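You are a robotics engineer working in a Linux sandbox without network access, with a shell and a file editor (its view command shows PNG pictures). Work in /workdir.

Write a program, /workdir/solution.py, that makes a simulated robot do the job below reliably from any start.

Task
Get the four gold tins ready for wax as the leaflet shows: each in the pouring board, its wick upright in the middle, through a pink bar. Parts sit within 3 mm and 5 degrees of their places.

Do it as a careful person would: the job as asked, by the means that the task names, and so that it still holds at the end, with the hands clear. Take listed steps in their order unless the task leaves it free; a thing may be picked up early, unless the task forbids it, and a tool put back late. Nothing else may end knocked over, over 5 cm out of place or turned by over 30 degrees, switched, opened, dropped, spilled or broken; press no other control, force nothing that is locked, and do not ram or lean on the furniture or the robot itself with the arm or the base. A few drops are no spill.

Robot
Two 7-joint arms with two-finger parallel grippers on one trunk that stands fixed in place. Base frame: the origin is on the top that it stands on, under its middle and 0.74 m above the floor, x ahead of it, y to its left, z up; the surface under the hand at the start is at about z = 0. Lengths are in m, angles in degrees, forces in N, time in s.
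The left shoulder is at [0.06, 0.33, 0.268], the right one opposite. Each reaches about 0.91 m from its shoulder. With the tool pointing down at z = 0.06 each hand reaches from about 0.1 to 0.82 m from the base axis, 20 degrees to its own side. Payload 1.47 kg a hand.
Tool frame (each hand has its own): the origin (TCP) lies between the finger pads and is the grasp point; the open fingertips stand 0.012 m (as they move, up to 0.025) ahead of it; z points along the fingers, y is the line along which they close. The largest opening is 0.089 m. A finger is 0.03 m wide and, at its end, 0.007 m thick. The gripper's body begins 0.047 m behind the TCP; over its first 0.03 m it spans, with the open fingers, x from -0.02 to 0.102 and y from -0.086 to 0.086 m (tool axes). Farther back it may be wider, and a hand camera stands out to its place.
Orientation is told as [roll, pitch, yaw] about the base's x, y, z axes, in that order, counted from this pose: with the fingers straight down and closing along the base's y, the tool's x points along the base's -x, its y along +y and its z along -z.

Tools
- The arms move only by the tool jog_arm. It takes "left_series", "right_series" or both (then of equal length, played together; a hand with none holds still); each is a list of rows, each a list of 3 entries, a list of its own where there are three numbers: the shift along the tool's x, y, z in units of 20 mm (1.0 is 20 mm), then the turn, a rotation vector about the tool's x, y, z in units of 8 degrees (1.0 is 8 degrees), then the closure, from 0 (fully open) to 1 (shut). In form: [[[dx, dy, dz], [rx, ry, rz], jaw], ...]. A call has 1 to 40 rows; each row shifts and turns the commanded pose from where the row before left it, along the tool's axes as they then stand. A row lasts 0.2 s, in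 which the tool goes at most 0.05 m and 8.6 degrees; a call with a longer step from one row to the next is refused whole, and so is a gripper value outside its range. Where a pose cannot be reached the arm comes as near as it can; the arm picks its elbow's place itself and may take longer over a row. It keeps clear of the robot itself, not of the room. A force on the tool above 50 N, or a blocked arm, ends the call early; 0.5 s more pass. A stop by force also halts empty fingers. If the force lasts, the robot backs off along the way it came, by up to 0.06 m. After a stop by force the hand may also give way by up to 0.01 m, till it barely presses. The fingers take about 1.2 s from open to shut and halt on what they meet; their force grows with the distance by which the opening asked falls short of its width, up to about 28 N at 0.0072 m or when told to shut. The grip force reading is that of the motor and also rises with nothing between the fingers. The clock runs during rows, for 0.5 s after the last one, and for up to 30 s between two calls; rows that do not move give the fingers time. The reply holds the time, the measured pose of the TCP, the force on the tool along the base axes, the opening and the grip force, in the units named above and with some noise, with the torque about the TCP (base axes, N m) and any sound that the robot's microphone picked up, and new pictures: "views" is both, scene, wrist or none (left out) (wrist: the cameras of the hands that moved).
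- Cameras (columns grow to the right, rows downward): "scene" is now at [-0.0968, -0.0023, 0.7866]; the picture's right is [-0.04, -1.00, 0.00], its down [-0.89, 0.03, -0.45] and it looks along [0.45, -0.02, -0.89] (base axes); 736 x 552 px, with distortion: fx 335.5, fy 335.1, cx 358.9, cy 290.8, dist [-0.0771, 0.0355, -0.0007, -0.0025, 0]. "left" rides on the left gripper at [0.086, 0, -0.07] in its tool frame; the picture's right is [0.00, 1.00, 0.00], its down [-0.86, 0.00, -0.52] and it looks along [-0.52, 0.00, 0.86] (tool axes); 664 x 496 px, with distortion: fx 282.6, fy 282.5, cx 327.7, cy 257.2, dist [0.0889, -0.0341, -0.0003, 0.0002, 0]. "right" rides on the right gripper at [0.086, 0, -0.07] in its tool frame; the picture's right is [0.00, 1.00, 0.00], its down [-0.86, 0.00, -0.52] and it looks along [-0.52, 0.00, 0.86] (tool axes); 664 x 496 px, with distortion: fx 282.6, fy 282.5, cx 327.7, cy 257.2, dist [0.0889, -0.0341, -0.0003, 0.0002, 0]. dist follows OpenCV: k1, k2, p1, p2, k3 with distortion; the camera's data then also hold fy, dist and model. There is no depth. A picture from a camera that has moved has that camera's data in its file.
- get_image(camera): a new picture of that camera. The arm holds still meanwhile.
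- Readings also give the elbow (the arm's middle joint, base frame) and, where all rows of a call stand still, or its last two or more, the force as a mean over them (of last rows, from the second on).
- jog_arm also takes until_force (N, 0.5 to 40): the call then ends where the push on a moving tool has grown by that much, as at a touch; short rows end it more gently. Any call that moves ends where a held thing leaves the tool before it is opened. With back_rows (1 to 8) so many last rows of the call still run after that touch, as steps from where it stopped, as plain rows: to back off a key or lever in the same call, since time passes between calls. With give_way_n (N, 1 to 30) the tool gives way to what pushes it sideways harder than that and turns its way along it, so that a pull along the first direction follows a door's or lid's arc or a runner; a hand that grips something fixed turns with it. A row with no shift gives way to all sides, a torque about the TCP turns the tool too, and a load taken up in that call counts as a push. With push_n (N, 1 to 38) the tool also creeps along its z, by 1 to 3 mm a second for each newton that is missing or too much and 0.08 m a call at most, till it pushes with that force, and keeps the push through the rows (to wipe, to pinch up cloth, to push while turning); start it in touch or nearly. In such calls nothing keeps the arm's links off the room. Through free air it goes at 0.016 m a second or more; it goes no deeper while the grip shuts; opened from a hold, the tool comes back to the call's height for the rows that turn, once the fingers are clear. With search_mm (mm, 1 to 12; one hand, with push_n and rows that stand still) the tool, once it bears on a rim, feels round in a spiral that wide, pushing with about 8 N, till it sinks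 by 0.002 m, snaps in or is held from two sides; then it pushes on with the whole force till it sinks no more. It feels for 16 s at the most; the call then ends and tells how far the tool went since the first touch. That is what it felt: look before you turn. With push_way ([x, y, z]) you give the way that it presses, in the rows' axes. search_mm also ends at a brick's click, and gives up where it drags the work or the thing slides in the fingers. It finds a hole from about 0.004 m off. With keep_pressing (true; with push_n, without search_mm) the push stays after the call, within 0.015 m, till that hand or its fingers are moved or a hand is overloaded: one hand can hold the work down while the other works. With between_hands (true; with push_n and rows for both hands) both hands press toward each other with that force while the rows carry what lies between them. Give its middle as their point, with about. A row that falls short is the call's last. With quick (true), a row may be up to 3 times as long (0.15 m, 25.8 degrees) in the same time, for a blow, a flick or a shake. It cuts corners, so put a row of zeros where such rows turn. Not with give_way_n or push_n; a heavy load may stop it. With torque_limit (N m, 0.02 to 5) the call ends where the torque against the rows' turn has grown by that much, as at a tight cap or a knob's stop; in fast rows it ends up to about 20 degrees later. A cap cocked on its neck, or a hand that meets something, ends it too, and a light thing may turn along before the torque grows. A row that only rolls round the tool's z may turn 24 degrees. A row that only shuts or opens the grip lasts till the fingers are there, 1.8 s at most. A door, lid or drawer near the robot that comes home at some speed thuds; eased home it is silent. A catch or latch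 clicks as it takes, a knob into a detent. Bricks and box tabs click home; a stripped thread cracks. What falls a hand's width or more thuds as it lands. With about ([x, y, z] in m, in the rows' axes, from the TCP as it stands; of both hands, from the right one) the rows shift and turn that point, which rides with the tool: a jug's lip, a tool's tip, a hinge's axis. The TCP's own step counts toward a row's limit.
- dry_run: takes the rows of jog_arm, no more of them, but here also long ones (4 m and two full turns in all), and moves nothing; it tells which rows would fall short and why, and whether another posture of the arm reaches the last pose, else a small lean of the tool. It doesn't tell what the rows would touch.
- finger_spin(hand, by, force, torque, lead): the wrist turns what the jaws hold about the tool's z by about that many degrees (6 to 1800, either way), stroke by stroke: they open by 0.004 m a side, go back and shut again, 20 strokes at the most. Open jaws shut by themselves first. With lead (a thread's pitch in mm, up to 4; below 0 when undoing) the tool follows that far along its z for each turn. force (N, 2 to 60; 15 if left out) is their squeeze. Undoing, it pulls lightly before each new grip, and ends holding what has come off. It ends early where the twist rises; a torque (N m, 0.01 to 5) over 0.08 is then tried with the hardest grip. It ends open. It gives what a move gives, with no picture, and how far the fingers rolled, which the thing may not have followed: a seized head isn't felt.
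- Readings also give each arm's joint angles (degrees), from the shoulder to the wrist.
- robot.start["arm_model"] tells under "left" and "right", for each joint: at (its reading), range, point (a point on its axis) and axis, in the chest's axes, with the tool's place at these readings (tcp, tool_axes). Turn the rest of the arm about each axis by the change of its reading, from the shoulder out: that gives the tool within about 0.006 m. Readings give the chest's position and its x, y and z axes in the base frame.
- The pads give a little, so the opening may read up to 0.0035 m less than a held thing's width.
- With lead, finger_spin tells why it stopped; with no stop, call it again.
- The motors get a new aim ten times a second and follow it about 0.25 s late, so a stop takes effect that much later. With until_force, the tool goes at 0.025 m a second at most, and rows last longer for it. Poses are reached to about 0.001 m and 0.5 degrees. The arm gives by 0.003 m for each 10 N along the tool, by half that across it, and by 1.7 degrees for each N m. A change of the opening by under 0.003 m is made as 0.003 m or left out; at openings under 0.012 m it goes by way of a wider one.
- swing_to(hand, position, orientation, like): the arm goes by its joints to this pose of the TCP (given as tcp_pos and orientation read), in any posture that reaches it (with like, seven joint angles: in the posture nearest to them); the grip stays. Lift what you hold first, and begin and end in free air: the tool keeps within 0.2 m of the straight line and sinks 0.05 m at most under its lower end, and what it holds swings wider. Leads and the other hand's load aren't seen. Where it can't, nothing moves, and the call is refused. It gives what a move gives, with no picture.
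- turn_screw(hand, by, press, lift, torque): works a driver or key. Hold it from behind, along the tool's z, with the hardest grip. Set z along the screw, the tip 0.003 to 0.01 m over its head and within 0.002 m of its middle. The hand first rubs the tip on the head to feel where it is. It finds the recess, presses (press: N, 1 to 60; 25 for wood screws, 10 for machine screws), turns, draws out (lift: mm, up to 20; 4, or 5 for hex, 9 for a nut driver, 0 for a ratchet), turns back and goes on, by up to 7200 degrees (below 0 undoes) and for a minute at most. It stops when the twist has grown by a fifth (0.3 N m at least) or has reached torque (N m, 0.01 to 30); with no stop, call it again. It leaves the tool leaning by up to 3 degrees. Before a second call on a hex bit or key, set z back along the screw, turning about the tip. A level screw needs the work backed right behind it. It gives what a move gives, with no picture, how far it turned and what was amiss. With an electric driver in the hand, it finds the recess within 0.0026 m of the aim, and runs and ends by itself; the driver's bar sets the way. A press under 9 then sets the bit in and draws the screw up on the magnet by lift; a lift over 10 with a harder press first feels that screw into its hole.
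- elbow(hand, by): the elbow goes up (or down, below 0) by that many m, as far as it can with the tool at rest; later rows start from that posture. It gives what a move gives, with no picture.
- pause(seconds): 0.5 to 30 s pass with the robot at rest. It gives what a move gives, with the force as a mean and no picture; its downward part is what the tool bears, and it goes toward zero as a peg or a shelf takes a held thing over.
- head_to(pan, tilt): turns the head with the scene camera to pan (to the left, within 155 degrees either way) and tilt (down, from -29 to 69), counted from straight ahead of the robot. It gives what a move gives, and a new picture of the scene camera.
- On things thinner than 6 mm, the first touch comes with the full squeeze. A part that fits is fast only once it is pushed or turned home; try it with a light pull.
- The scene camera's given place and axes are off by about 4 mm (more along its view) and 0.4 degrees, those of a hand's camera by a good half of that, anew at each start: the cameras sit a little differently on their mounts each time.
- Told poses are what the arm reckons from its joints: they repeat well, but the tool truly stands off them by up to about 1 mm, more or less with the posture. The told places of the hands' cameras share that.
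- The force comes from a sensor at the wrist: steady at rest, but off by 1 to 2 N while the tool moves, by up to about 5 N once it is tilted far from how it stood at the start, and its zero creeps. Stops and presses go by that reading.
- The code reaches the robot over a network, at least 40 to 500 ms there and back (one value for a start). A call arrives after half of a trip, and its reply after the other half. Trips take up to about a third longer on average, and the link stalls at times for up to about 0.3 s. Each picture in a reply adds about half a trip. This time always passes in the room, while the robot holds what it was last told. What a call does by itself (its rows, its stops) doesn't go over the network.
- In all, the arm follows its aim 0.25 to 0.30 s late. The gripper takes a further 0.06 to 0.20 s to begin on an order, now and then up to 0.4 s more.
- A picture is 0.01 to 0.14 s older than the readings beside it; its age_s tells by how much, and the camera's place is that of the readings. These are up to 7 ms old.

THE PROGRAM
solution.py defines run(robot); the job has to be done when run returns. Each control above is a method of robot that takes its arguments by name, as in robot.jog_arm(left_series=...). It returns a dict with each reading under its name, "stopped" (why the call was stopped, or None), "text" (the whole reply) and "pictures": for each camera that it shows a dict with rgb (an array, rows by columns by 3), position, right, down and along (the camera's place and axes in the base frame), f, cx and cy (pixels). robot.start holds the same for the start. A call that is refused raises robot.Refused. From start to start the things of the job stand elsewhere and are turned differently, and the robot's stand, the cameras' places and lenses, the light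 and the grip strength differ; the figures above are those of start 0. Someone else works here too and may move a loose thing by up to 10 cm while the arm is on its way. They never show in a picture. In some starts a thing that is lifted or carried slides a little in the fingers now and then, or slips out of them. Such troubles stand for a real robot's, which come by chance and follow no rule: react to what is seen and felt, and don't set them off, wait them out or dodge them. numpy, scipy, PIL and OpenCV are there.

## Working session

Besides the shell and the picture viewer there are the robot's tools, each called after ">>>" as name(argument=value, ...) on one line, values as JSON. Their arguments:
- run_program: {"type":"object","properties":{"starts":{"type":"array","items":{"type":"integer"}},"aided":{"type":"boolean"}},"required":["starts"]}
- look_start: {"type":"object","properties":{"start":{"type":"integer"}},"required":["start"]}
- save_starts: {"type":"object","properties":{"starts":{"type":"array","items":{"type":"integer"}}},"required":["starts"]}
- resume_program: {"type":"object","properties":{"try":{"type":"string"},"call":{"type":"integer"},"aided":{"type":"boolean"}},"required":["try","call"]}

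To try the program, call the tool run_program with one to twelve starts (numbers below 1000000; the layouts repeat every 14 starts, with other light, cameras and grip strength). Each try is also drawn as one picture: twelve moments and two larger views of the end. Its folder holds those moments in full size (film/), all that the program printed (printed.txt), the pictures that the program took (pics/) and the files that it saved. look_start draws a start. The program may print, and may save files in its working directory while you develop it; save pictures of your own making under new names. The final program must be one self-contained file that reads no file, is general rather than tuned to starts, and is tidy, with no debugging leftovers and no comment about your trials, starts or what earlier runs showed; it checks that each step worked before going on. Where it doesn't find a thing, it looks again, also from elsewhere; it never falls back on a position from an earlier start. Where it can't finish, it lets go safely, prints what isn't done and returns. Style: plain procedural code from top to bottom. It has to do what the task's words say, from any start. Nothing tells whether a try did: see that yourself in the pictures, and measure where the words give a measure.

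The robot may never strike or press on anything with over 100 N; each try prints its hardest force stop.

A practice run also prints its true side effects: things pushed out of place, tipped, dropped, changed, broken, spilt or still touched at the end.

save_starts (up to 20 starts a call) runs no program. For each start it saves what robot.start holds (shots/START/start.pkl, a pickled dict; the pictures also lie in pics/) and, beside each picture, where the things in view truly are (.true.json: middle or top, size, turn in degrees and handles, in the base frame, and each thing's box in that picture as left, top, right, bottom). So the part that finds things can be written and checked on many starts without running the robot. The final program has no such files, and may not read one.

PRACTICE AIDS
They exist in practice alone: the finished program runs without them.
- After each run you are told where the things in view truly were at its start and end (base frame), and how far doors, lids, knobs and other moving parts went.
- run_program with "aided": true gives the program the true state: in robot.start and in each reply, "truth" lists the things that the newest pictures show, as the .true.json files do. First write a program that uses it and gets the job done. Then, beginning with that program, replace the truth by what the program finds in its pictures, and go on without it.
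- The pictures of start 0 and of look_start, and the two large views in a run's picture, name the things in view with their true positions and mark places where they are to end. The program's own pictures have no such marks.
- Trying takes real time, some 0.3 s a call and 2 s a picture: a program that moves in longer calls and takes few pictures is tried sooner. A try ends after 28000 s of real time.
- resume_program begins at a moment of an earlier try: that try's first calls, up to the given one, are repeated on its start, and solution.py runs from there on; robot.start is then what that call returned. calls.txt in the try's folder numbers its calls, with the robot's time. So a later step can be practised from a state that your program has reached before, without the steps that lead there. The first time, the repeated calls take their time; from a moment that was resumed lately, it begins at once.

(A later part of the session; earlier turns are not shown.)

```bash
cd /workdir; cat dev/build.sh; cat dev/p4_task.py
```

```text
#!/bin/bash
# usage: build.sh [extra files...]  -> solution.py
cd /workdir/dev
cat p1_motion.py p0_parts.py p2_vision.py p2b_find.py p3_plan.py p4_task.py "$@" > ../solution.py
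python -m py_compile ../solution.py && wc -l ../solution.py; rm -rf ../__pycache__


# ---------------------------------------------------------------- looking round

PARK = {"left": tool_at(0.25, 0.70, 0.30, 150), "right": tool_at(0.25, -0.70, 0.30, 60)}
SIDES = {"left": (90, 200, 280), "right": (270, 160, 80)}
PARTS = 12
MATS = {"left": "tin mat", "right": "wick mat"}


def park(hand):
    """Take a hand out of the way, and bring its arm back to its first posture there if the wrist has turned over."""
    if travel(hand, PARK[hand]) or wrist_over(hand):
        angles = Rotation.from_matrix(PARK[hand][:3, :3] @ DOWN).as_euler("xyz", degrees=True)
        try:
            state["reply"] = state["robot"].swing_to(hand=hand, position=PARK[hand][:3, 3].tolist(), orientation=angles.tolist(),
                                                     like=state["posture"][hand])
        except state["robot"].Refused:
            print(f"The {hand} arm could not swing back to its resting place.")
        state["aim"][hand] = measured(hand)


def wrist_over(hand):
    return abs(state["reply"][hand + "_joint angles"][4]) > 105


def use(hand):
    """Work with this hand from now on, with the other one out of the way."""
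    state["hand"] = hand
    for other in HANDS:
        if wrist_over(other) or (other != hand and distance(state["aim"][other], PARK[other]) > 0.03):
            park(other)


def watch(spot, yaw, reach=0.23, slant=18, grip=None):
    """A picture of this spot by the working hand's camera, or None where it can't get to see it."""
    hand = state["hand"]
    for tool in view_poses(hand, spot, yaw, reach, slant)[:8]:
        poses = way(hand, state["aim"][hand], tool, grip)
        if reachable(hand, poses):
            state["jaw"][hand] *= grip is not None
            follow(hand, poses)
            if grip is None and opening(hand) < OPEN - 0.001:
                set_jaw(hand, OPEN)
            return look(hand)
    return None


def hand_yaw():
    return sum(tool_angles(state["hand"], state["aim"][state["hand"]])[1:])


def move_board(pose):
    """Take the board to be at this pose, with all that is seated in it."""
    change = pose @ np.linalg.inv(state["slabs"]["board"])
    for thing in state["things"]:
        if thing["station"] is not None:
            thing["pose"] = change @ thing["pose"]
    state["slabs"]["board"] = pose


def track_board(view):
    """Correct the board's pose by its edges, its pockets and its tins. False if it isn't about where it was."""
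    board = state["slabs"]["board"]
    tins = [seated_at("tin", station) for station in range(4)]
    rims = [rim if tin is None else place(np.linalg.inv(board) @ tin["pose"], MOUTH) for rim, tin in zip(POCKET_RIMS, tins)]
    level = frame(board[:3, 3] * [1, 1, 0], spin(heading(board[:3, 0])))
    steepness = unit((view["pose"] - board)[:3, 3])[2]
    found = fit([masked(view, bodies_of(state["things"], ["bar"]), 1)], [("dark", rims), ("warm", SOLIDS["board"])],
                level, level[:3, 3], [0.005, 0.005, 0.001 * steepness ** 3, 0.2, 0.2, 2], COARSE)
    good = found["matches"][0] > 0.45 and found["strain"] < 4
    if good:
        move_board(found["pose"])
    return good


def find_board(grip=None):
    """Look for the board from high up, round where it was. False if it isn't found."""
    for yaw in SIDES[state["hand"]]:
        before = state["slabs"]["board"]
        view = watch(before[:3, 3], yaw, 0.36, 15, grip)
        pose = None if view is None else find_slab(view, "board")
        if pose is not None:
            move_board(pose @ frame(axes=spin(90 * round((heading(before[:3, 0]) - heading(pose[:3, 0])) / 90))))
            if track_board(view):
                return True
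            move_board(before)
    return False


def things_of(kind):
    return [thing for thing in state["things"] if thing["kind"] == kind]


def forget(part):
    state["things"] = [thing for thing in state["things"] if thing is not part]
    state["lost at"] = part["pose"][:3, 3]


def refit(views, part, rolls=(), **options):
    """A new fit of a known part, rolled about its length by one of these angles if that fits clearly better."""
    kind, pose = part["kind"], part["pose"]
    views = [masked(view, bodies_of(state["things"], [kind], part), 2) for view in views]
    fits = [fit_part(views, kind, nudged(pose, middle_of(kind, pose), np.r_[0, 0, 0, roll * pose[:3, 0]]), **options)
            for roll in (0, *rolls)]
    best = max(fits, key=lambda found: found["match"])
    return best if best["match"] > fits[0]["match"] + 0.12 else fits[0]


def take_stock(views, spot):
    """Strike the loose things off the list that have gone from round this spot, and add those that are new."""
    for thing in list(state["things"]):
        if thing["station"] is None and np.linalg.norm(thing["pose"][:3, 3] - spot) < 0.15:
            found = refit(views, thing)
            if found["seen"] > 0.7 and found["match"] < 0.3:
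                forget(thing)
    choices = [views] + list(combinations(views, 2)) * (len(views) > 2)
    tries = [(find_level, chosen) for chosen in choices] + [(find_slanted, views)] * 2
    for kind in ("tin", "bar", "wick"):
        for find, chosen in [(find_wicks, views)] if kind == "wick" else tries:
            missing = 4 - len(things_of(kind))
            parts = find(chosen, kind, state["things"]) if missing else []
            for part in [part for part in parts if np.linalg.norm(part["pose"][:3, 3] - spot) < 0.3][:missing]:
                stations = [station for station in ready_stations(kind) if in_place(kind, part["pose"], station)]
                state["things"].append({"kind": kind, "pose": part["pose"], "station": next(iter(stations), None)})


def look_over(spot, reach):
    """Look at a spot from three sides and take stock of what is there."""
    use("left" if spot[1] > 0.1 else "right" if spot[1] < -0.2 else state["hand"])
    hand = state["hand"]
    views = [view for view in (watch(spot, yaw, reach, 22) for yaw in SIDES[hand]) if view is not None]
    for view in views:
        mat = None if MATS[hand] in state["slabs"] else find_slab(view, MATS[hand], np.sign(SHOULDER[hand][1]))
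        if mat is not None:
            state["slabs"][MATS[hand]] = mat
    if len(views) > 1:
        take_stock(views, spot)


def search(near):
    """Look for the parts that are missing: round this spot first, then all over the table."""
    areas = lattice([0.22, 0.38], np.arange(-0.5, 0.51, 0.2), [0.0])
    for spot in [near * [1, 1, 0]] + sorted(areas, key=lambda area: np.linalg.norm(area - near)):
        if len(state["things"]) < PARTS:
            look_over(spot, 0.27)


def survey():
    """Find the leaflet, the board and the parts. False if there is no board to work on."""
    for hand in HANDS:
        start = state["aim"][hand]
        back = frame([min(start[0, 3], 0.32), start[1, 3], 0.30], start[:3, :3])
        follow(hand, line(start, back) + route(hand, back, PARK[hand]))
        state["posture"][hand] = list(state["reply"][hand + "_joint angles"])
    view = look("scene")
    for pan, tilt in ((0, 55), (-15, 62), (15, 62), (0, 68)):
        state["leaflet"] = find_leaflet(view)
        board = None if state["leaflet"] is None else find_slab(view, "board")
        if board is not None:
            break
        view = view_of("scene", state["robot"].head_to(pan=pan, tilt=tilt)["pictures"]["scene"])
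    else:
        return False
    state["slabs"]["board"] = board
    for hand in HANDS[::-1]:
        use(hand)
        for yaw in SIDES[hand]:
            view = watch(state["slabs"]["board"][:3, 3], yaw)
            if view is not None and calibrate(hand, view):
                break
        if (view is None or not track_board(view)) and not find_board():
            return False
        if distance(state["slabs"]["board"], board) < 0.018:
            state["leaflet"] = shifted(state["leaflet"], (state["slabs"]["board"] - board)[:3, 3] * [1, 1, 0])
            board = state["slabs"]["board"]
        look_over(np.array([0.31, SHOULDER[hand][1], 0.0]), 0.32)
    state["lost at"] = np.array([0.31, SHOULDER["left" if len(things_of("tin")) < 4 else "right"][1], 0.0])
    return True


# ---------------------------------------------------------------- checking

ALLOWED = {"tin": 0.0027, "wick": 0.0022, "bar": 0.002}


def in_place(kind, pose, station):
    off = np.linalg.inv(seat(kind, station)) @ pose
    aside = np.linalg.norm(place(off, UP * HEIGHT[kind] * (kind == "tin"))[:2])
    twist = abs(wrapped(heading(off[:3, 0]), 180)) * (kind == "bar")
    return aside < ALLOWED[kind] and abs(off[2, 3]) < 0.003 and tilt_of(off[:3, 2]) < 4 and twist < 3.5


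def wick_stands(view, station):
    """Whether the end of a wick stands up over the middle of this station."""
    pose = seat("wick", station)
    return fit([view], [("streak", [STEM_END])], pose, pose[:3, 3], [0.001, 0.001, 0.001, 0, 0, 0], (3, 2, 2))["match"] > 0.5


def seems_right(views, part, station):
    """A new fit of a part that should be at this station, and whether it is there as it should be."""
    found = refit(views, part, play=[0.005, 0.005, 0.003, 2.5, 2.5, 6])
    found["bare"] = part["kind"] != "tin" and not any(wick_stands(view, station) for view in views)
    return found, found["good"] and in_place(part["kind"], found["pose"], station) and not found["bare"]


def inspect(part, station):
    """Look whether a part is in its seat, from a second side if it doesn't seem so. What isn't seen is struck off."""
    views, yaw, wick = [], hand_yaw(), part if part["kind"] == "wick" else seated_at("wick", station)
    part["station"], found = None, {"good": False, "bare": False}
    for turned in (0, 90 if (yaw - tool_angles(state["hand"], state["aim"][state["hand"]])[1]) < 180 else -90):
        view = watch(seat(part["kind"], station)[:3, 3], yaw + turned, *((0.18, 26) if part["kind"] == "bar" else (0.21, 18)))
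        if view is not None and (track_board(view) or find_board()):
            views.append(view)
            found, right = seems_right(views, part, station)
            if right:
                part["station"] = station
                break
    if found["bare"] and wick is not None:
        forget(wick)
    if found["good"]:
        part["pose"] = found["pose"]
    else:
        forget(part)


def review():
    """Look once more at the topmost part at each station, and closely at what doesn't seem right."""
    view = watch(state["slabs"]["board"][:3, 3] + UP * 0.03, hand_yaw(), 0.24, 15)
    if view is None or not track_board(view):
        find_board()
    for station in range(4):
        for part in [part for part in (seated_at(kind, station) for kind in KINDS) if part is not None][-1:]:
            if view is None or not seems_right([view], part, station)[1]:
                inspect(part, station)


# ---------------------------------------------------------------- taking and putting

CLOSE_PLAY = [0.008, 0.008, 0.002, 2, 2, 12]
HOLD_PLAY = np.array([0.002, 0.0007, 0.003, 1, 4, 3])
SLIPS, SWINGS = lattice([0, -0.012, 0.012], [0], [0, 0.008, 0.016]), lattice([0, -5, 5], [0, -7, 7], [0])
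SLACK = {"tin": 0.007, "wick": 0.007, "bar": 0.004}


def holding(grip):
    """Whether the jaws stand at the part's width. A wick's tab is too thin to tell from nothing."""
    slack = min(0.0045, 0.7 * grip["width"]) if grip["width"] > TAB_THICKNESS else 0.003
    return abs(opening(grip["hand"]) - grip["width"]) < slack


def put_pose(grip):
    return grip["goal"] @ np.linalg.inv(grip["held"])


def over_pose(grip):
    return shifted(put_pose(grip), UP * (0.02 if grip["station"] is None else OVER))


def workable(hand, part, station, limit=np.inf):
    """The best plan for this part that the arm can carry out, or None."""
    for grip in [grip for grip in plans(hand, part, station) if grip["put cost"] < limit][:6]:
        use(hand)
        hover, over = shifted(grip["tool"], UP * HOVER), over_pose(grip)
        if reachable(hand, way(hand, state["aim"][hand], hover) + [grip["tool"]],
                     way(hand, grip["tool"], over, grip, part) + [put_pose(grip)]):
            return grip
    return None


def take(part, grip):
    """Go to a part, look at it again and pinch it. Returns the grip that holds it, or None."""
    hand = grip["hand"]
    for _ in range(4):
        state["jaw"][hand] = 1 - grip["wide"] / OPEN
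        hover = shifted(grip["tool"], UP * HOVER)
        if travel(hand, hover):
            return None
        found = refit([look(hand)], part, (90, 180, 270) * (part["kind"] == "bar"), play=CLOSE_PLAY)
        if not found["good"]:
            forget(part)
            return None
        part["pose"] = found["pose"]
        grip = workable(hand, part, grip["station"])
        if grip is None:
            return None
        if distance(hover, shifted(grip["tool"], UP * HOVER)) < 0.015 and angle_between(hover, grip["tool"]) < 20:
            break
    else:
        return None
    state["jaw"][hand] = 1 - grip["wide"] / OPEN
    hover = shifted(grip["tool"], UP * HOVER)
    slide(hand, hover)
    slide(hand, grip["tool"], 0.005, until_force=5)
    found = refit([unmasked(look(hand))], part, reaches=FINE, play=CLOSE_PLAY)
    stayed = np.linalg.norm(middle_of(part["kind"], found["pose"]) - middle_of(part["kind"], part["pose"])) < 0.004
    if (found["match"] > 0.45 and stayed or found["seen"] < 0.15) and distance(measured(hand), grip["tool"]) < 0.004:
        grip["held"] = np.linalg.inv(state["aim"][hand]) @ part["pose"]
        set_jaw(hand, max(0, grip["width"] - 0.008))
        if holding(grip):
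            forget(part)
            return grip
        set_jaw(hand, grip["wide"])
    slide(hand, hover)
    return None


def check_hold(view, grip):
    """See how the part sits in the fingers now, also where it may have slid to. Returns the view with the part hidden."""
    tool, kind, pivot = view["tool"], grip["kind"], UP * (fingertip(grip["width"]) - 0.011)
    views = [view if kind == "wick" else unmasked(view)]
    shapes = shapes_of(kind, tool @ grip["held"], views) + [("colour", SOLIDS["tin"])] * (kind == "tin")

    def fit_from(held, play=1):
        found = fit(views, shapes, tool @ held, place(tool, pivot), play * HOLD_PLAY, COARSE, tool[:3, :3])
        return found["match"] * (found["seen"] > 0.2), found["seen"], np.linalg.inv(tool) @ found["pose"]

    match, seen, held = fit_from(grip["held"])
    if match > 0.4:
        grip["held"] = held
    if seen > 0.2 and match < 0.75:
        changes = [np.r_[slip, swing] for slip in SLIPS for swing in (SWINGS if kind == "wick" else SWINGS[:1])]
        best, _, held = max((fit_from(nudged(grip["held"], pivot, change)) for change in changes), key=lambda found: found[0])
        if best > max(0.55, match + 0.25):
            grip["held"] = fit_from(held, 3)[2]
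    return masked(view, [(tool @ grip["held"], SOLIDS[kind])], 3)


def aim_again(grip):
    """Look at the part in the hand and at the board, and correct the goal. False if the board is gone."""
    view, before = check_hold(look(grip["hand"]), grip), state["slabs"]["board"]
    if grip["station"] is None:
        return True
    if not (track_board(view) or find_board(grip)):
        return False
    if distance(before, state["slabs"]["board"]) < 0.003 and angle_between(before, state["slabs"]["board"]) < 1.5:
        move_board(halfway(before, state["slabs"]["board"]))
    goals = [(goal, angle_between(goal, grip["goal"]) / 10) for goal in seat_goals(grip["kind"], grip["station"])]
    grip["goal"] = best_goal(grip["hand"], grip, goals, obstacles(goals[0][0][:3, 3]))[1]
    return True


def set_aside(grip):
    """Aim for a free spot in place of the seat, if there is one that the part can be put on as it is held."""
    hand = grip["hand"]
    spot = free_spot(hand, {"pose": grip["goal"]})
    cloud, state["regrips"] = obstacles(spot), {}
    cost, goal = best_goal(hand, grip, rest_goals(hand, grip["kind"], grip, spot, cloud), cloud)
    if np.isfinite(cost):
        grip.update(goal=goal, station=None)


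def lower(grip):
    """Lower the part till it touches, making up on the last stretch for how far the arm stands off its aim."""
    hand, near = grip["hand"], shifted(put_pose(grip), UP * 0.014)
    stopped = slide(hand, near, 0.005, until_force=3)
    if stopped:
        return stopped
    near = shifted(near, (near - measured(hand))[:3, 3] * [1, 1, 0])
    return follow(hand, line(near, shifted(near, -UP * 0.019), 0.003), until_force=3)


def bring(grip):
    """Carry the part over its goal and lower it till it rests there. False if it didn't get there.

    A part that stops short of its seat twice is set aside."""
    hand, misses = grip["hand"], 0
    for _ in range(9):
        stopped = travel(hand, over_pose(grip), grip)
        if not holding(grip) or "left the tool" in (stopped or "") or not aim_again(grip):
            return False
        if distance(state["aim"][hand], over_pose(grip)) > 0.008 or angle_between(state["aim"][hand], over_pose(grip)) > 8:
            continue
        slide(hand, over_pose(grip))
        stopped, misses = lower(grip), misses + 1
        if not holding(grip) or "left the tool" in (stopped or ""):
            return False
        if measured(hand)[2, 3] - put_pose(grip)[2, 3] < SLACK[grip["kind"]] or misses == 4:
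            return True
        slide(hand, over_pose(grip))
        if misses == 2:
            set_aside(grip)
    return False


def let_go(grip, arrived):
    """Open the fingers, with the part set down first if it still hangs in them, and rise clear of it."""
    hand = grip["hand"]
    if not arrived:
        state["reply"] = state["robot"].pause(seconds=1.0)
    if not arrived and holding(grip):
        lowest = place(state["aim"][hand] @ grip["held"], CLOUD[grip["kind"]])[:, 2].min()
        slide(hand, shifted(state["aim"][hand], -UP * (lowest + 0.003)), 0.005, until_force=3)
    set_jaw(hand, release_opening(grip))
    state["grip"] = None
    slide(hand, shifted(state["aim"][hand], UP * OVER))


def move_part(part, grip):
    """Take a part to its goal and see whether it stays there."""
    tool, grip = grip["tool"], take(part, grip)
    if grip is None or grip["station"] is None:
        state["tried"].append(tool)
    if grip is None:
        return
    state["grip"] = grip
    arrived = bring(grip)
    state["lost at"] = (measured(grip["hand"]) @ grip["held"])[:3, 3]
    let_go(grip, arrived)
    if arrived and grip["station"] is not None:
        part["pose"] = grip["goal"]
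        state["things"].append(part)
        inspect(part, grip["station"])


# ---------------------------------------------------------------- the job

def empty_stations(kind):
    return [station for station in range(4) if seated_at(kind, station) is None]


def ready_stations(kind):
    """The stations that lack only this part to go on."""
    below = KINDS[:KINDS.index(kind)]
    return [station for station in empty_stations(kind) if all(seated_at(other, station) for other in below)]


def on_board(part):
    return ground(place(part["pose"], CLOUD[part["kind"]])).max() > SEATED_Z["tin"]


def open_stations(part):
    """The empty seats for this part that no loose thing lies in the way of, those beyond the others first."""
    loose = [thing for thing in state["things"] if thing["station"] is None and thing is not part]
    cloud = np.vstack([np.zeros((0, 3))] + [place(thing["pose"], CLOUD[thing["kind"]]) for thing in loose])
    spots = {station: seat(part["kind"], station)[:3, 3] for station in empty_stations(part["kind"])}
    away = {station: np.linalg.norm((spot - part["pose"][:3, 3]) * [0.3, 1, 0]) for station, spot in spots.items()}
    free = [station for station, spot in spots.items() if not (np.linalg.norm((cloud - spot)[:, :2], axis=1) < 0.03).any()]
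    return sorted(free, key=lambda station: away[station] if on_board(part) else -away[station] - 0.5 * spots[station][0])


def next_move(kind):
    """A part to move and a plan for it: what lies loose on the board comes first, then the nearest part of this kind."""
    board = state["slabs"]["board"]
    parts = [thing for thing in state["things"] if thing["station"] is None and (thing["kind"] == kind or on_board(thing))]
    parts.sort(key=lambda part: -middle_of(part["kind"], part["pose"])[2] if on_board(part) else distance(part["pose"], board))
    for part in parts:
        y = part["pose"][1, 3]
        hands = ("left", "right") if y > 0.1 or (y > -0.2 and part["kind"] == "tin") else ("right", "left")
        stations = open_stations(part) if part["kind"] == kind else []
        for hand in hands[:1 if abs(y) > 0.25 else 2]:
            for station, limit in [(station, 14) for station in stations] + [(None, np.inf)]:
                grip = workable(hand, part, station, limit)
                if grip is not None:
                    return part, grip
    return None


def work():
    """Put in the tins, then the wicks, then the bars. The board is looked over after each step and each mishap."""
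    reviewed, counted, setbacks = KINDS[0], PARTS, 0
    for _ in range(90):
        kind = next((kind for kind in KINDS if empty_stations(kind)), None)
        if len(state["things"]) < counted:
            near = state["lost at"]
            review()
            search(near)
            counted = len(state["things"])
        elif kind != reviewed:
            review()
            reviewed = kind
        elif kind is None or setbacks > 2:
            return
        else:
            move = next_move(kind)
            if move is not None:
                move_part(*move)
                continue
            for thing in [thing for thing in things_of(kind) if thing["station"] is None]:
                forget(thing)
            counted, setbacks = PARTS, setbacks + 1


def run(robot):
    state.update(robot=robot, reply=robot.start, slabs={}, things=[], leaflet=None, grip=None, hand="right", posture={}, tried=[],
                 jaw={hand: 0.0 for hand in HANDS}, mount={hand: CAMERA_MOUNT for hand in HANDS})
    state["aim"] = {hand: measured(hand) for hand in HANDS}
    surveyed = False
    for _ in range(3):
        try:
            surveyed = surveyed or survey()
            if surveyed:
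                work()
                break
        except Exception as error:
            print("A step broke off:", repr(error))
            if state["grip"] is not None:
                let_go(state["grip"], False)
    if not surveyed:
        print("The leaflet or the pouring board was not found.")
    if state["leaflet"] is not None and "board" in state["slabs"]:
        use(None)
    for kind in KINDS:
        if empty_stations(kind):
            print(f"Not done: {len(empty_stations(kind))} of the 4 {kind}s are not in place.")
```

```bash
cd /workdir; python /tmp/t16.py 023 2>&1 | tail -20; python /tmp/acc.py 023 2>&1 | tail; cat dev/wrap.py; cat /tmp/v.py
```

```text
023_start84 51 [ 0.5  -0.    0.5  -3.32 -0.38 -0.56  0.36 -0.78  3.92]
023_start92 51 [1.3  0.4  0.6  1.87 1.48 0.15 0.09 0.32 0.67]
tin 16 resid xyz, p-goal xy, over resid xyz
 mean [-0.14 -0.54  0.46  0.11 -0.61  0.3  -0.03 -0.18  6.28] 
 sd   [0.44 0.47 0.3  0.58 0.37 0.58 0.32 0.45 5.46] 
 corr 0.55 0.34 [0.72 0.21] over -0.32
wick 17 resid xyz, p-goal xy, over resid xyz
 mean [ 0.36  0.08  0.39  0.26  0.11 -0.17  0.18  0.07  8.68] 
 sd   [ 0.48  0.45  0.61  0.5   0.86  0.59  0.42  0.34 10.9 ] 
 corr 0.32 0.45 [0.33 0.15] over -0.25
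bar 24 resid xyz, p-goal xy, over resid xyz
 mean [ 0.44  0.12  0.42  0.3  -0.1  -0.05  0.01  0.    5.89] 
 sd   [0.55 0.41 0.43 1.05 0.89 0.37 0.35 0.47 7.56] 
 corr 0.48 0.76 [ 0.92 -0.1 ] over -0.18
         p-pocket   p-tin  | tool: p-pocket  p-tin | p-goal  tool p-goal | goal-pocket
tin 16 mean [ 0.2 -0.4  0.   0.   0.2  0.1  0.   0.   0.1 -0.6  0.3 -0.   0.1  0.2  6.3 56. ]
         sd [0.6 0.5 0.  0.  0.7 0.5 0.  0.  0.6 0.4 0.6 0.6 0.4 0.5 5.5 0. ]
   dist pocket [0.7 1.2 1.7] tin [0. 0. 0.]
wick 17 mean [ 0.5  0.1  0.2  0.3  0.7  0.1  0.4  0.4  0.3  0.1  0.4  0.2  0.2 -0.   8.7  3. ]
         sd [ 0.4  0.9  0.5  0.7  0.7  0.6  0.6  0.5  0.5  0.9  0.7  0.6  0.3  0.6 10.9  0. ]
   dist pocket [1.  1.7 1.7] tin [1.  1.4 1.4]
bar 24 mean [ 0.6  0.2  0.3  0.1  0.6 -0.3  0.5 -0.2  0.3 -0.1  0.3 -0.2  0.3  0.3  5.9 66.9]
         sd [ 2.4  0.8  2.1  0.5  1.9  1.6  1.7  1.3  1.1  0.9  0.8  1.1  1.8  0.5  7.6 15. ]
   dist pocket [1.6 4.2 6. ] tin [1.  3.7 5.1]


# ======================= DEV WRAPPER
import pickle as _pk, time as _tm, copy as _cp, traceback as _tb
_N={'gold tin':'tin','waxed wick':'wick','wick bar':'bar','pouring board':'board'}
_D={'n':0,'truth':None,'log':open('log.txt','w'),'elbow':9}
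def _say(*a,out=False):
    s='%4.0f '%state['reply']['clock']+' '.join(str(x) for x in a); _D['log'].write(s+'\n'); _D['log'].flush()
    if out: _D['out']=_D.get('out',0)+1
    if out and (_D['out']<22 or 'END' in s): print(s.replace('; the commanded pose is now the measured one','')[:170])
def _mm(v): return np.round(np.asarray(v)*1000,1).tolist()
def _err(kind,pose):
    c=[t for t in (_D['truth'] or []) if _N.get(t['name'])==kind]
    m=middle_of(kind,pose) if kind!='board' else place(pose,[0,0,0.011])
    s='at %s tilt %.1f'%(_mm(m),tilt_of(pose[:3,2]))
    if not c: return s
    t=min(c,key=lambda t:np.linalg.norm(m-t['centre']))
    return s+' err %s truetilt %s'%(_mm(m-t['centre']),t['tilt'])+(' dyaw %.1f'%wrapped(heading(pose[:3,0])-t['yaw'],90) if kind in('bar','board') else '')
def look(camera):
    if _D['n']>=240: raise SystemExit('too long')
    r=state['robot'].get_image(camera=camera); _D['n']+=1; _D['truth']=r.get('truth')
    tag=_tb.extract_stack()[-2].name; tag=_tb.extract_stack()[-3].name if tag=='watch' else tag
    st={k:v for k,v in state.items() if k not in('robot','reply')}
    _pk.dump(dict(pic=r['pictures'][camera],cam=camera,truth=r.get('truth'),state=st,read={k:v for k,v in state['reply'].items() if k not in ('pictures','truth')}),open('%03d_%s_%s.pkl'%(_D['n'],camera,tag),'wb'))
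    _say('  pic',_D['n'],camera,tag)
    return view_of(camera,r['pictures'][camera])
def _wrap(name,after):
    f=globals()[name]
    def g(*a,**k):
        t=_tm.process_time(); r=f(*a,**k); _D['dt']=_tm.process_time()-t; after(r,*a,**k); return r
    globals()[name]=g
def _follow(r,hand,poses,**k):
    z=state['reply'][hand+'_elbow'][2]; _D['elbow']=min(_D['elbow'],z)
    if r: _say('  stop',hand,r[:110],_mm((measured(hand)-poses[-1])[:3,3]),state['reply'][hand+'_wrist_force'],out='changed' not in r and 'until' not in r)
    snd=state['reply'].get('sound') or [l for l in state['reply']['text'].split('\n') if 'thud' in l]
    if snd: _say('  sound',snd)
_wrap('follow',_follow)
_wrap('reachable',lambda r,*a:r or _say('  unreachable'))
_wrap('calibrate',lambda r,h,v:_say('calibrate',h,r,out=not r))
_wrap('track_board',lambda r,v:_say('  board',r,_err('board',state['slabs']['board']),out=not r))
_wrap('refit',lambda r,vs,p,*a,**k:_say('  refit',p['kind'],r['good'],np.round(r['matches'],2),'seen %.2f strain %.1f'%(r['seen'],r['strain']),_err(p['kind'],r['pose'])))
def _found(r,*a):
    for p in r: _say('  found',p['kind'],np.round(p['matches'],2),'score %.2f seen %.2f'%(p.get('worth',0),p['seen']),_err(p['kind'],p['pose']))
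_wrap('find_level',_found); _wrap('find_slanted',_found); _wrap('find_wicks',_found)
_wrap('look_over',lambda r,s,*a:_say('look_over',_mm(s),len(state['things']),list(state['slabs'])))
_se=search
def search(near):
    n,p=len(state['things']),_D['n']; _se(near); t=state['things'][-1]
    _say('SEARCH',n,'->',len(state['things']),'pics',p+1,_D['n'],t['kind'],t['station'],_err(t['kind'],t['pose']),out=True)
_wrap('park',lambda r,h:_say('park',h,state['reply'][h+'_joint angles']))
_wrap('set_aside',lambda r,g:_say('SET ASIDE',g['kind'],g['station'],_mm(g['goal'][:3,3]),out=True))
_wrap('wick_stands',lambda r,v,s:_say('  threaded',s,r))
def _plan(g,hand,part,station,*a):
    _say('plan',hand,part['kind'],_mm(part['pose'][:3,3]),'->',station,g and 'cost %.1f put %.1f w %.3f/%.3f tilt %.0f/%.0f twist %.0f/%.0f'%(g['cost'],g['put cost'],g['width'],g['wide'],tilt_of(-g['tool'][:3,2]),tilt_of(-put_pose(g)[:3,2]),tool_angles(hand,g['tool'])[2],tool_angles(hand,put_pose(g))[2]),'cpu %.1f'%_D['dt'])
_mp=move_part
def move_part(part,g):
    odd=g['station'] is None or g['cost']>16
    _say('MOVE',g['hand'],g['kind'],_mm(middle_of(g['kind'],part['pose'])),'tilt %.0f ->'%tilt_of(part['pose'][:3,2]),g['station'],'cost %.0f w %.0f lean %.0f/%.0f'%(g['cost'],g['width']*1000,tilt_of(-g['tool'][:3,2]),tilt_of(-put_pose(g)[:3,2])),out=odd); _mp(part,g)
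_wrap('workable',_plan)
_wrap('take',lambda r,p,g:_say('take',p['kind'],r is not None,opening(g['hand']),'pic',_D['n'],out=r is None))
_ch=check_hold
def check_hold(view,grip):
    h=grip['held']; r=_ch(view,grip); k=grip['kind']
    _say('  hold moved',_mm(middle_of(k,grip['held'])-middle_of(k,h)),np.round(np.degrees(turn_of(grip['held'][:3,:3]@h[:3,:3].T)),1),_err(k,view['tool']@grip['held'])); return r
_wrap('bring',lambda r,g:_say('bring',g['kind'],r,_mm((measured(g['hand'])-put_pose(g))[:3,3]),opening(g['hand']),out=not r and not _D.pop('injected',0)))
def _inpl(r,kind,pose,station):
    off=np.linalg.inv(seat(kind,station))@pose
    _say('  in_place',kind,station,r,_mm(off[:3,3]),'tilt %.1f twist %.1f'%(tilt_of(off[:3,2]),wrapped(heading(off[:3,0]),180)))
_wrap('inspect',lambda r,p,s:_say('inspect',p['kind'],s,p['station'] is not None,'known' if any(t is p for t in state['things']) else 'lost',_err(p['kind'],p['pose']),'pic',_D['n'],out=p['station'] is None))
_wrap('in_place',_inpl)
_run=run
def run(robot):
    try: _run(robot)
    except BaseException: print(_tb.format_exc()[-1500:])
    _say('END pics',_D['n'],'min elbow',_D['elbow'],'cpu %.0f'%_tm.process_time(),out=True)
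    T=(robot.get_image(camera='scene').get('truth') or []); tb=[t for t in T if t['name']=='pouring board']
    if tb and 'board' in state['slabs']:
        P=place(frame(tb[0]['centre'],spin(heading(state['slabs']['board'][:3,0]))),np.c_[POCKETS,np.zeros(4)])
        _say('END off',[(k,[round(1000*min([np.linalg.norm(np.subtract(t['centre'],[*p[:2],SEATED_Z[k]+HEIGHT[k]/2])) for t in T if _N.get(t['name'])==k]+[.999]),1) for p in P.tolist()]) for k in KINDS].__repr__().replace('np.float64',''),out=True)
exec(open('/workdir/dev/lib.py').read())
run=sys.argv[1]; ims=[]
for n in map(int,sys.argv[2:]):
    v=pic(run,n); im=v['pic']['rgb'].copy(); ims.append(im)
sheet(ims,W=2000)
```

```bash
cd /workdir; ls runs/023_start83 | head; cat runs/023_start83/printed.txt | head -120
```

```text
001_scene_survey.pkl
002_right_survey.pkl
003_right_<genexpr>.pkl
004_right_<genexpr>.pkl
005_right_<genexpr>.pkl
006_left_survey.pkl
007_left_<genexpr>.pkl
008_left_<genexpr>.pkl
009_left_<genexpr>.pkl
010_left_take.pkl
 287 MOVE right bar [412.3, -360.4, 13.3] tilt 6 -> 0 cost 18 w 17 lean 3/5
 306 INJECT offset 0
 318 inspect bar 0 False known at [338.4, -87.4, 56.8] tilt 1.0 err [-0.6, -0.4, 0.8] truetilt 0 dyaw -0.1 pic 48
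 354 INJECT offset 1
 367 inspect bar 1 False known at [254.1, -64.0, 56.4] tilt 0.9 err [0.1, -0.0, 0.4] truetilt 0 dyaw 0.0 pic 57
 570 SEARCH 11 -> 11 pics 59 97 bar None at [254.1, -64.0, 56.4] tilt 0.9 err [0.1, -0.0, 0.4] truetilt 0 dyaw 0.0
 585 MOVE right bar [254.1, -64.0, 56.4] tilt 1 -> None cost 2 w 71 lean 0/1
 593   stop right fell short [-3.8, -0.3, 1.6] [-1.1, -0.4, 0.3]
 593 take bar False 0.0888 pic 98
 593 MOVE right bar [254.1, -64.0, 56.4] tilt 1 -> None cost 3 w 71 lean 0/1
 632 SEARCH 10 -> 12 pics 103 105 wick None at [258.9, -44.9, 48.8] tilt 37.5 err [-1.1, 1.1, -1.2] truetilt 41
 642 take wick False 0.0221 pic 106
 654 SEARCH 11 -> 12 pics 108 110 wick None at [259.8, -46.0, 51.9] tilt 40.2 err [-0.2, 0.0, 1.9] truetilt 41
 771 END pics 128 min elbow 0.4111 cpu 86
 771 END off [('tin', [(0.3), (1.1), (0.3), (1.3)]), ('wick', [(1.2), (0.6), (1.3), (1.4)]), ('bar', [(0.8), (0.9), (2.2), (1.3)])]
```

```bash
cd /workdir; awk '$1>=335 && $1<=385' runs/023_start83/log.txt | cut -c1-200; python /tmp/v.py 023_start83 56 57 58 59
```

```text
 338   pic 52 right inspect
 338   board True at [283.7, -123.1, 11.3] tilt 0.3 err [-0.3, -0.1, 0.3] truetilt 0 dyaw -0.2
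 338   refit bar True [0.91] seen 1.00 strain 0.3 at [342.2, -88.0, 56.1] tilt 0.9 err [-0.8, -0.0, 0.1] truetilt 0 dyaw 0.5
 338   threaded 0 True
 338   in_place bar 0 True [0.2, -0.3, -0.2] tilt 0.6 twist -0.3
 338 inspect bar 0 True known at [342.2, -88.0, 56.1] tilt 0.9 err [-0.8, -0.0, 0.1] truetilt 0 dyaw 0.5 pic 52
 338 plan right bar [307.5, -399.3, 8.5] -> 1 cost 2.2 put 1.2 w 0.071/0.089 tilt 0/1 twist 196/110 cpu 0.4
 338 MOVE right bar [307.7, -399.3, 16.3] tilt 2 -> 1 cost 2 w 71 lean 0/1
 342   pic 53 right take
 342   refit bar True [0.95] seen 1.00 strain 0.6 at [308.1, -400.0, 15.1] tilt 1.5 err [0.1, -0.0, 1.1] truetilt 0 dyaw 0.2
 342 plan right bar [307.9, -400.0, 7.4] -> 1 cost 2.0 put 1.2 w 0.071/0.089 tilt 0/1 twist 196/110 cpu 0.4
 346   pic 54 right take
 346   refit bar True [0.93] seen 1.00 strain 0.5 at [307.8, -399.7, 14.1] tilt 0.6 err [-0.2, 0.3, 0.1] truetilt 0 dyaw 0.2
 348 take bar True 0.072 pic 54
 354   pic 55 right aim_again
 354   hold moved [-1.5, -0.1, 0.6] [0.  4.4 0.1] at [247.2, -64.8, 115.5] tilt 3.9 err [-0.8, 0.2, -0.5] truetilt 1 dyaw -0.2
 354   board True at [284.1, -122.8, 10.9] tilt 0.3 err [0.1, 0.2, -0.1] truetilt 0 dyaw -0.2
 354 INJECT offset 1
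 360   stop right stopped in row 7 (right hand): the force on the tool changed by as much as was asked; the commanded pose now l [0.3, -0.0, 4.6] [-1.0, -0.5, 1.2]
 360 bring bar True [1.0, 0.8, -0.4] 0.072
 363   pic 56 right inspect
 363   board True at [284.1, -122.9, 11.0] tilt 0.2 err [0.1, 0.1, 0.0] truetilt 0 dyaw -0.2
 363   refit bar True [0.9] seen 1.00 strain 0.3 at [253.8, -64.0, 55.8] tilt 0.7 err [-0.2, 0.0, -0.2] truetilt 0 dyaw -0.0
 363   threaded 1 False
 363   in_place bar 1 False [1.8, -3.6, -0.7] tilt 0.5 twist 0.1
 367   pic 57 right inspect
 367   board True at [284.5, -123.7, 11.1] tilt 0.2 err [0.5, -0.7, 0.1] truetilt 0 dyaw -0.3
 367   refit bar True [0.91] seen 1.00 strain 0.3 at [254.1, -64.0, 56.4] tilt 0.9 err [0.1, -0.0, 0.4] truetilt 0 dyaw 0.0
 367   threaded 1 False
 367   threaded 1 False
 367   in_place bar 1 False [2.3, -3.5, 0.3] tilt 1.0 twist 0.3
 367 inspect bar 1 False known at [254.1, -64.0, 56.4] tilt 0.9 err [0.1, -0.0, 0.4] truetilt 0 dyaw 0.0 pic 57
 369   pic 58 right review
 369   board True at [284.3, -124.0, 11.0] tilt 0.1 err [0.3, -1.0, 0.0] truetilt 0 dyaw -0.2
 369   refit bar True [0.9] seen 1.00 strain 0.4 at [342.8, -88.7, 55.7] tilt 0.6 err [-0.2, -0.7, -0.3] truetilt 0 dyaw 0.5
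 369   threaded 0 True
 369   in_place bar 0 True [0.4, -0.7, -0.4] tilt 0.5 twist -0.2
 369   refit tin True [0.77] seen 1.00 strain 0.2 at [250.3, -65.0, 33.2] tilt 0.5 err [-0.7, -1.0, 0.2] truetilt 0
 369   in_place tin 1 True [0.8, -0.8, 0.3] tilt 0.5 twist 29.1
 369   refit wick True [0.8 0.9] seen 0.92 strain 0.1 at [318.9, -181.0, 53.9] tilt 1.5 err [-0.1, -0.0, 0.9] truetilt 0
 369   threaded 2 True
 369   in_place wick 2 True [0.3, 0.0, 1.2] tilt 1.4 twist -45.2
 369   refit wick True [0.83 0.91] seen 0.90 strain 0.1 at [227.1, -158.5, 53.2] tilt 1.6 err [0.1, -0.5, 0.2] truetilt 0
 369   threaded 3 True
 369   in_place wick 3 True [-0.2, -0.2, 0.5] tilt 1.5 twist -45.3
 371   pic 59 right <genexpr>
 374   pic 60 right <genexpr>
 378   pic 61 right <genexpr>
 378   refit bar True [0.89] seen 1.00 strain 0.3 at [254.1, -63.7, 57.5] tilt 0.7 err [0.1, 0.3, 1.5] truetilt 0 dyaw -0.1
 378 look_over [250.1, -65.9, 0.0] 11 ['board', 'wick mat', 'tin mat']
```

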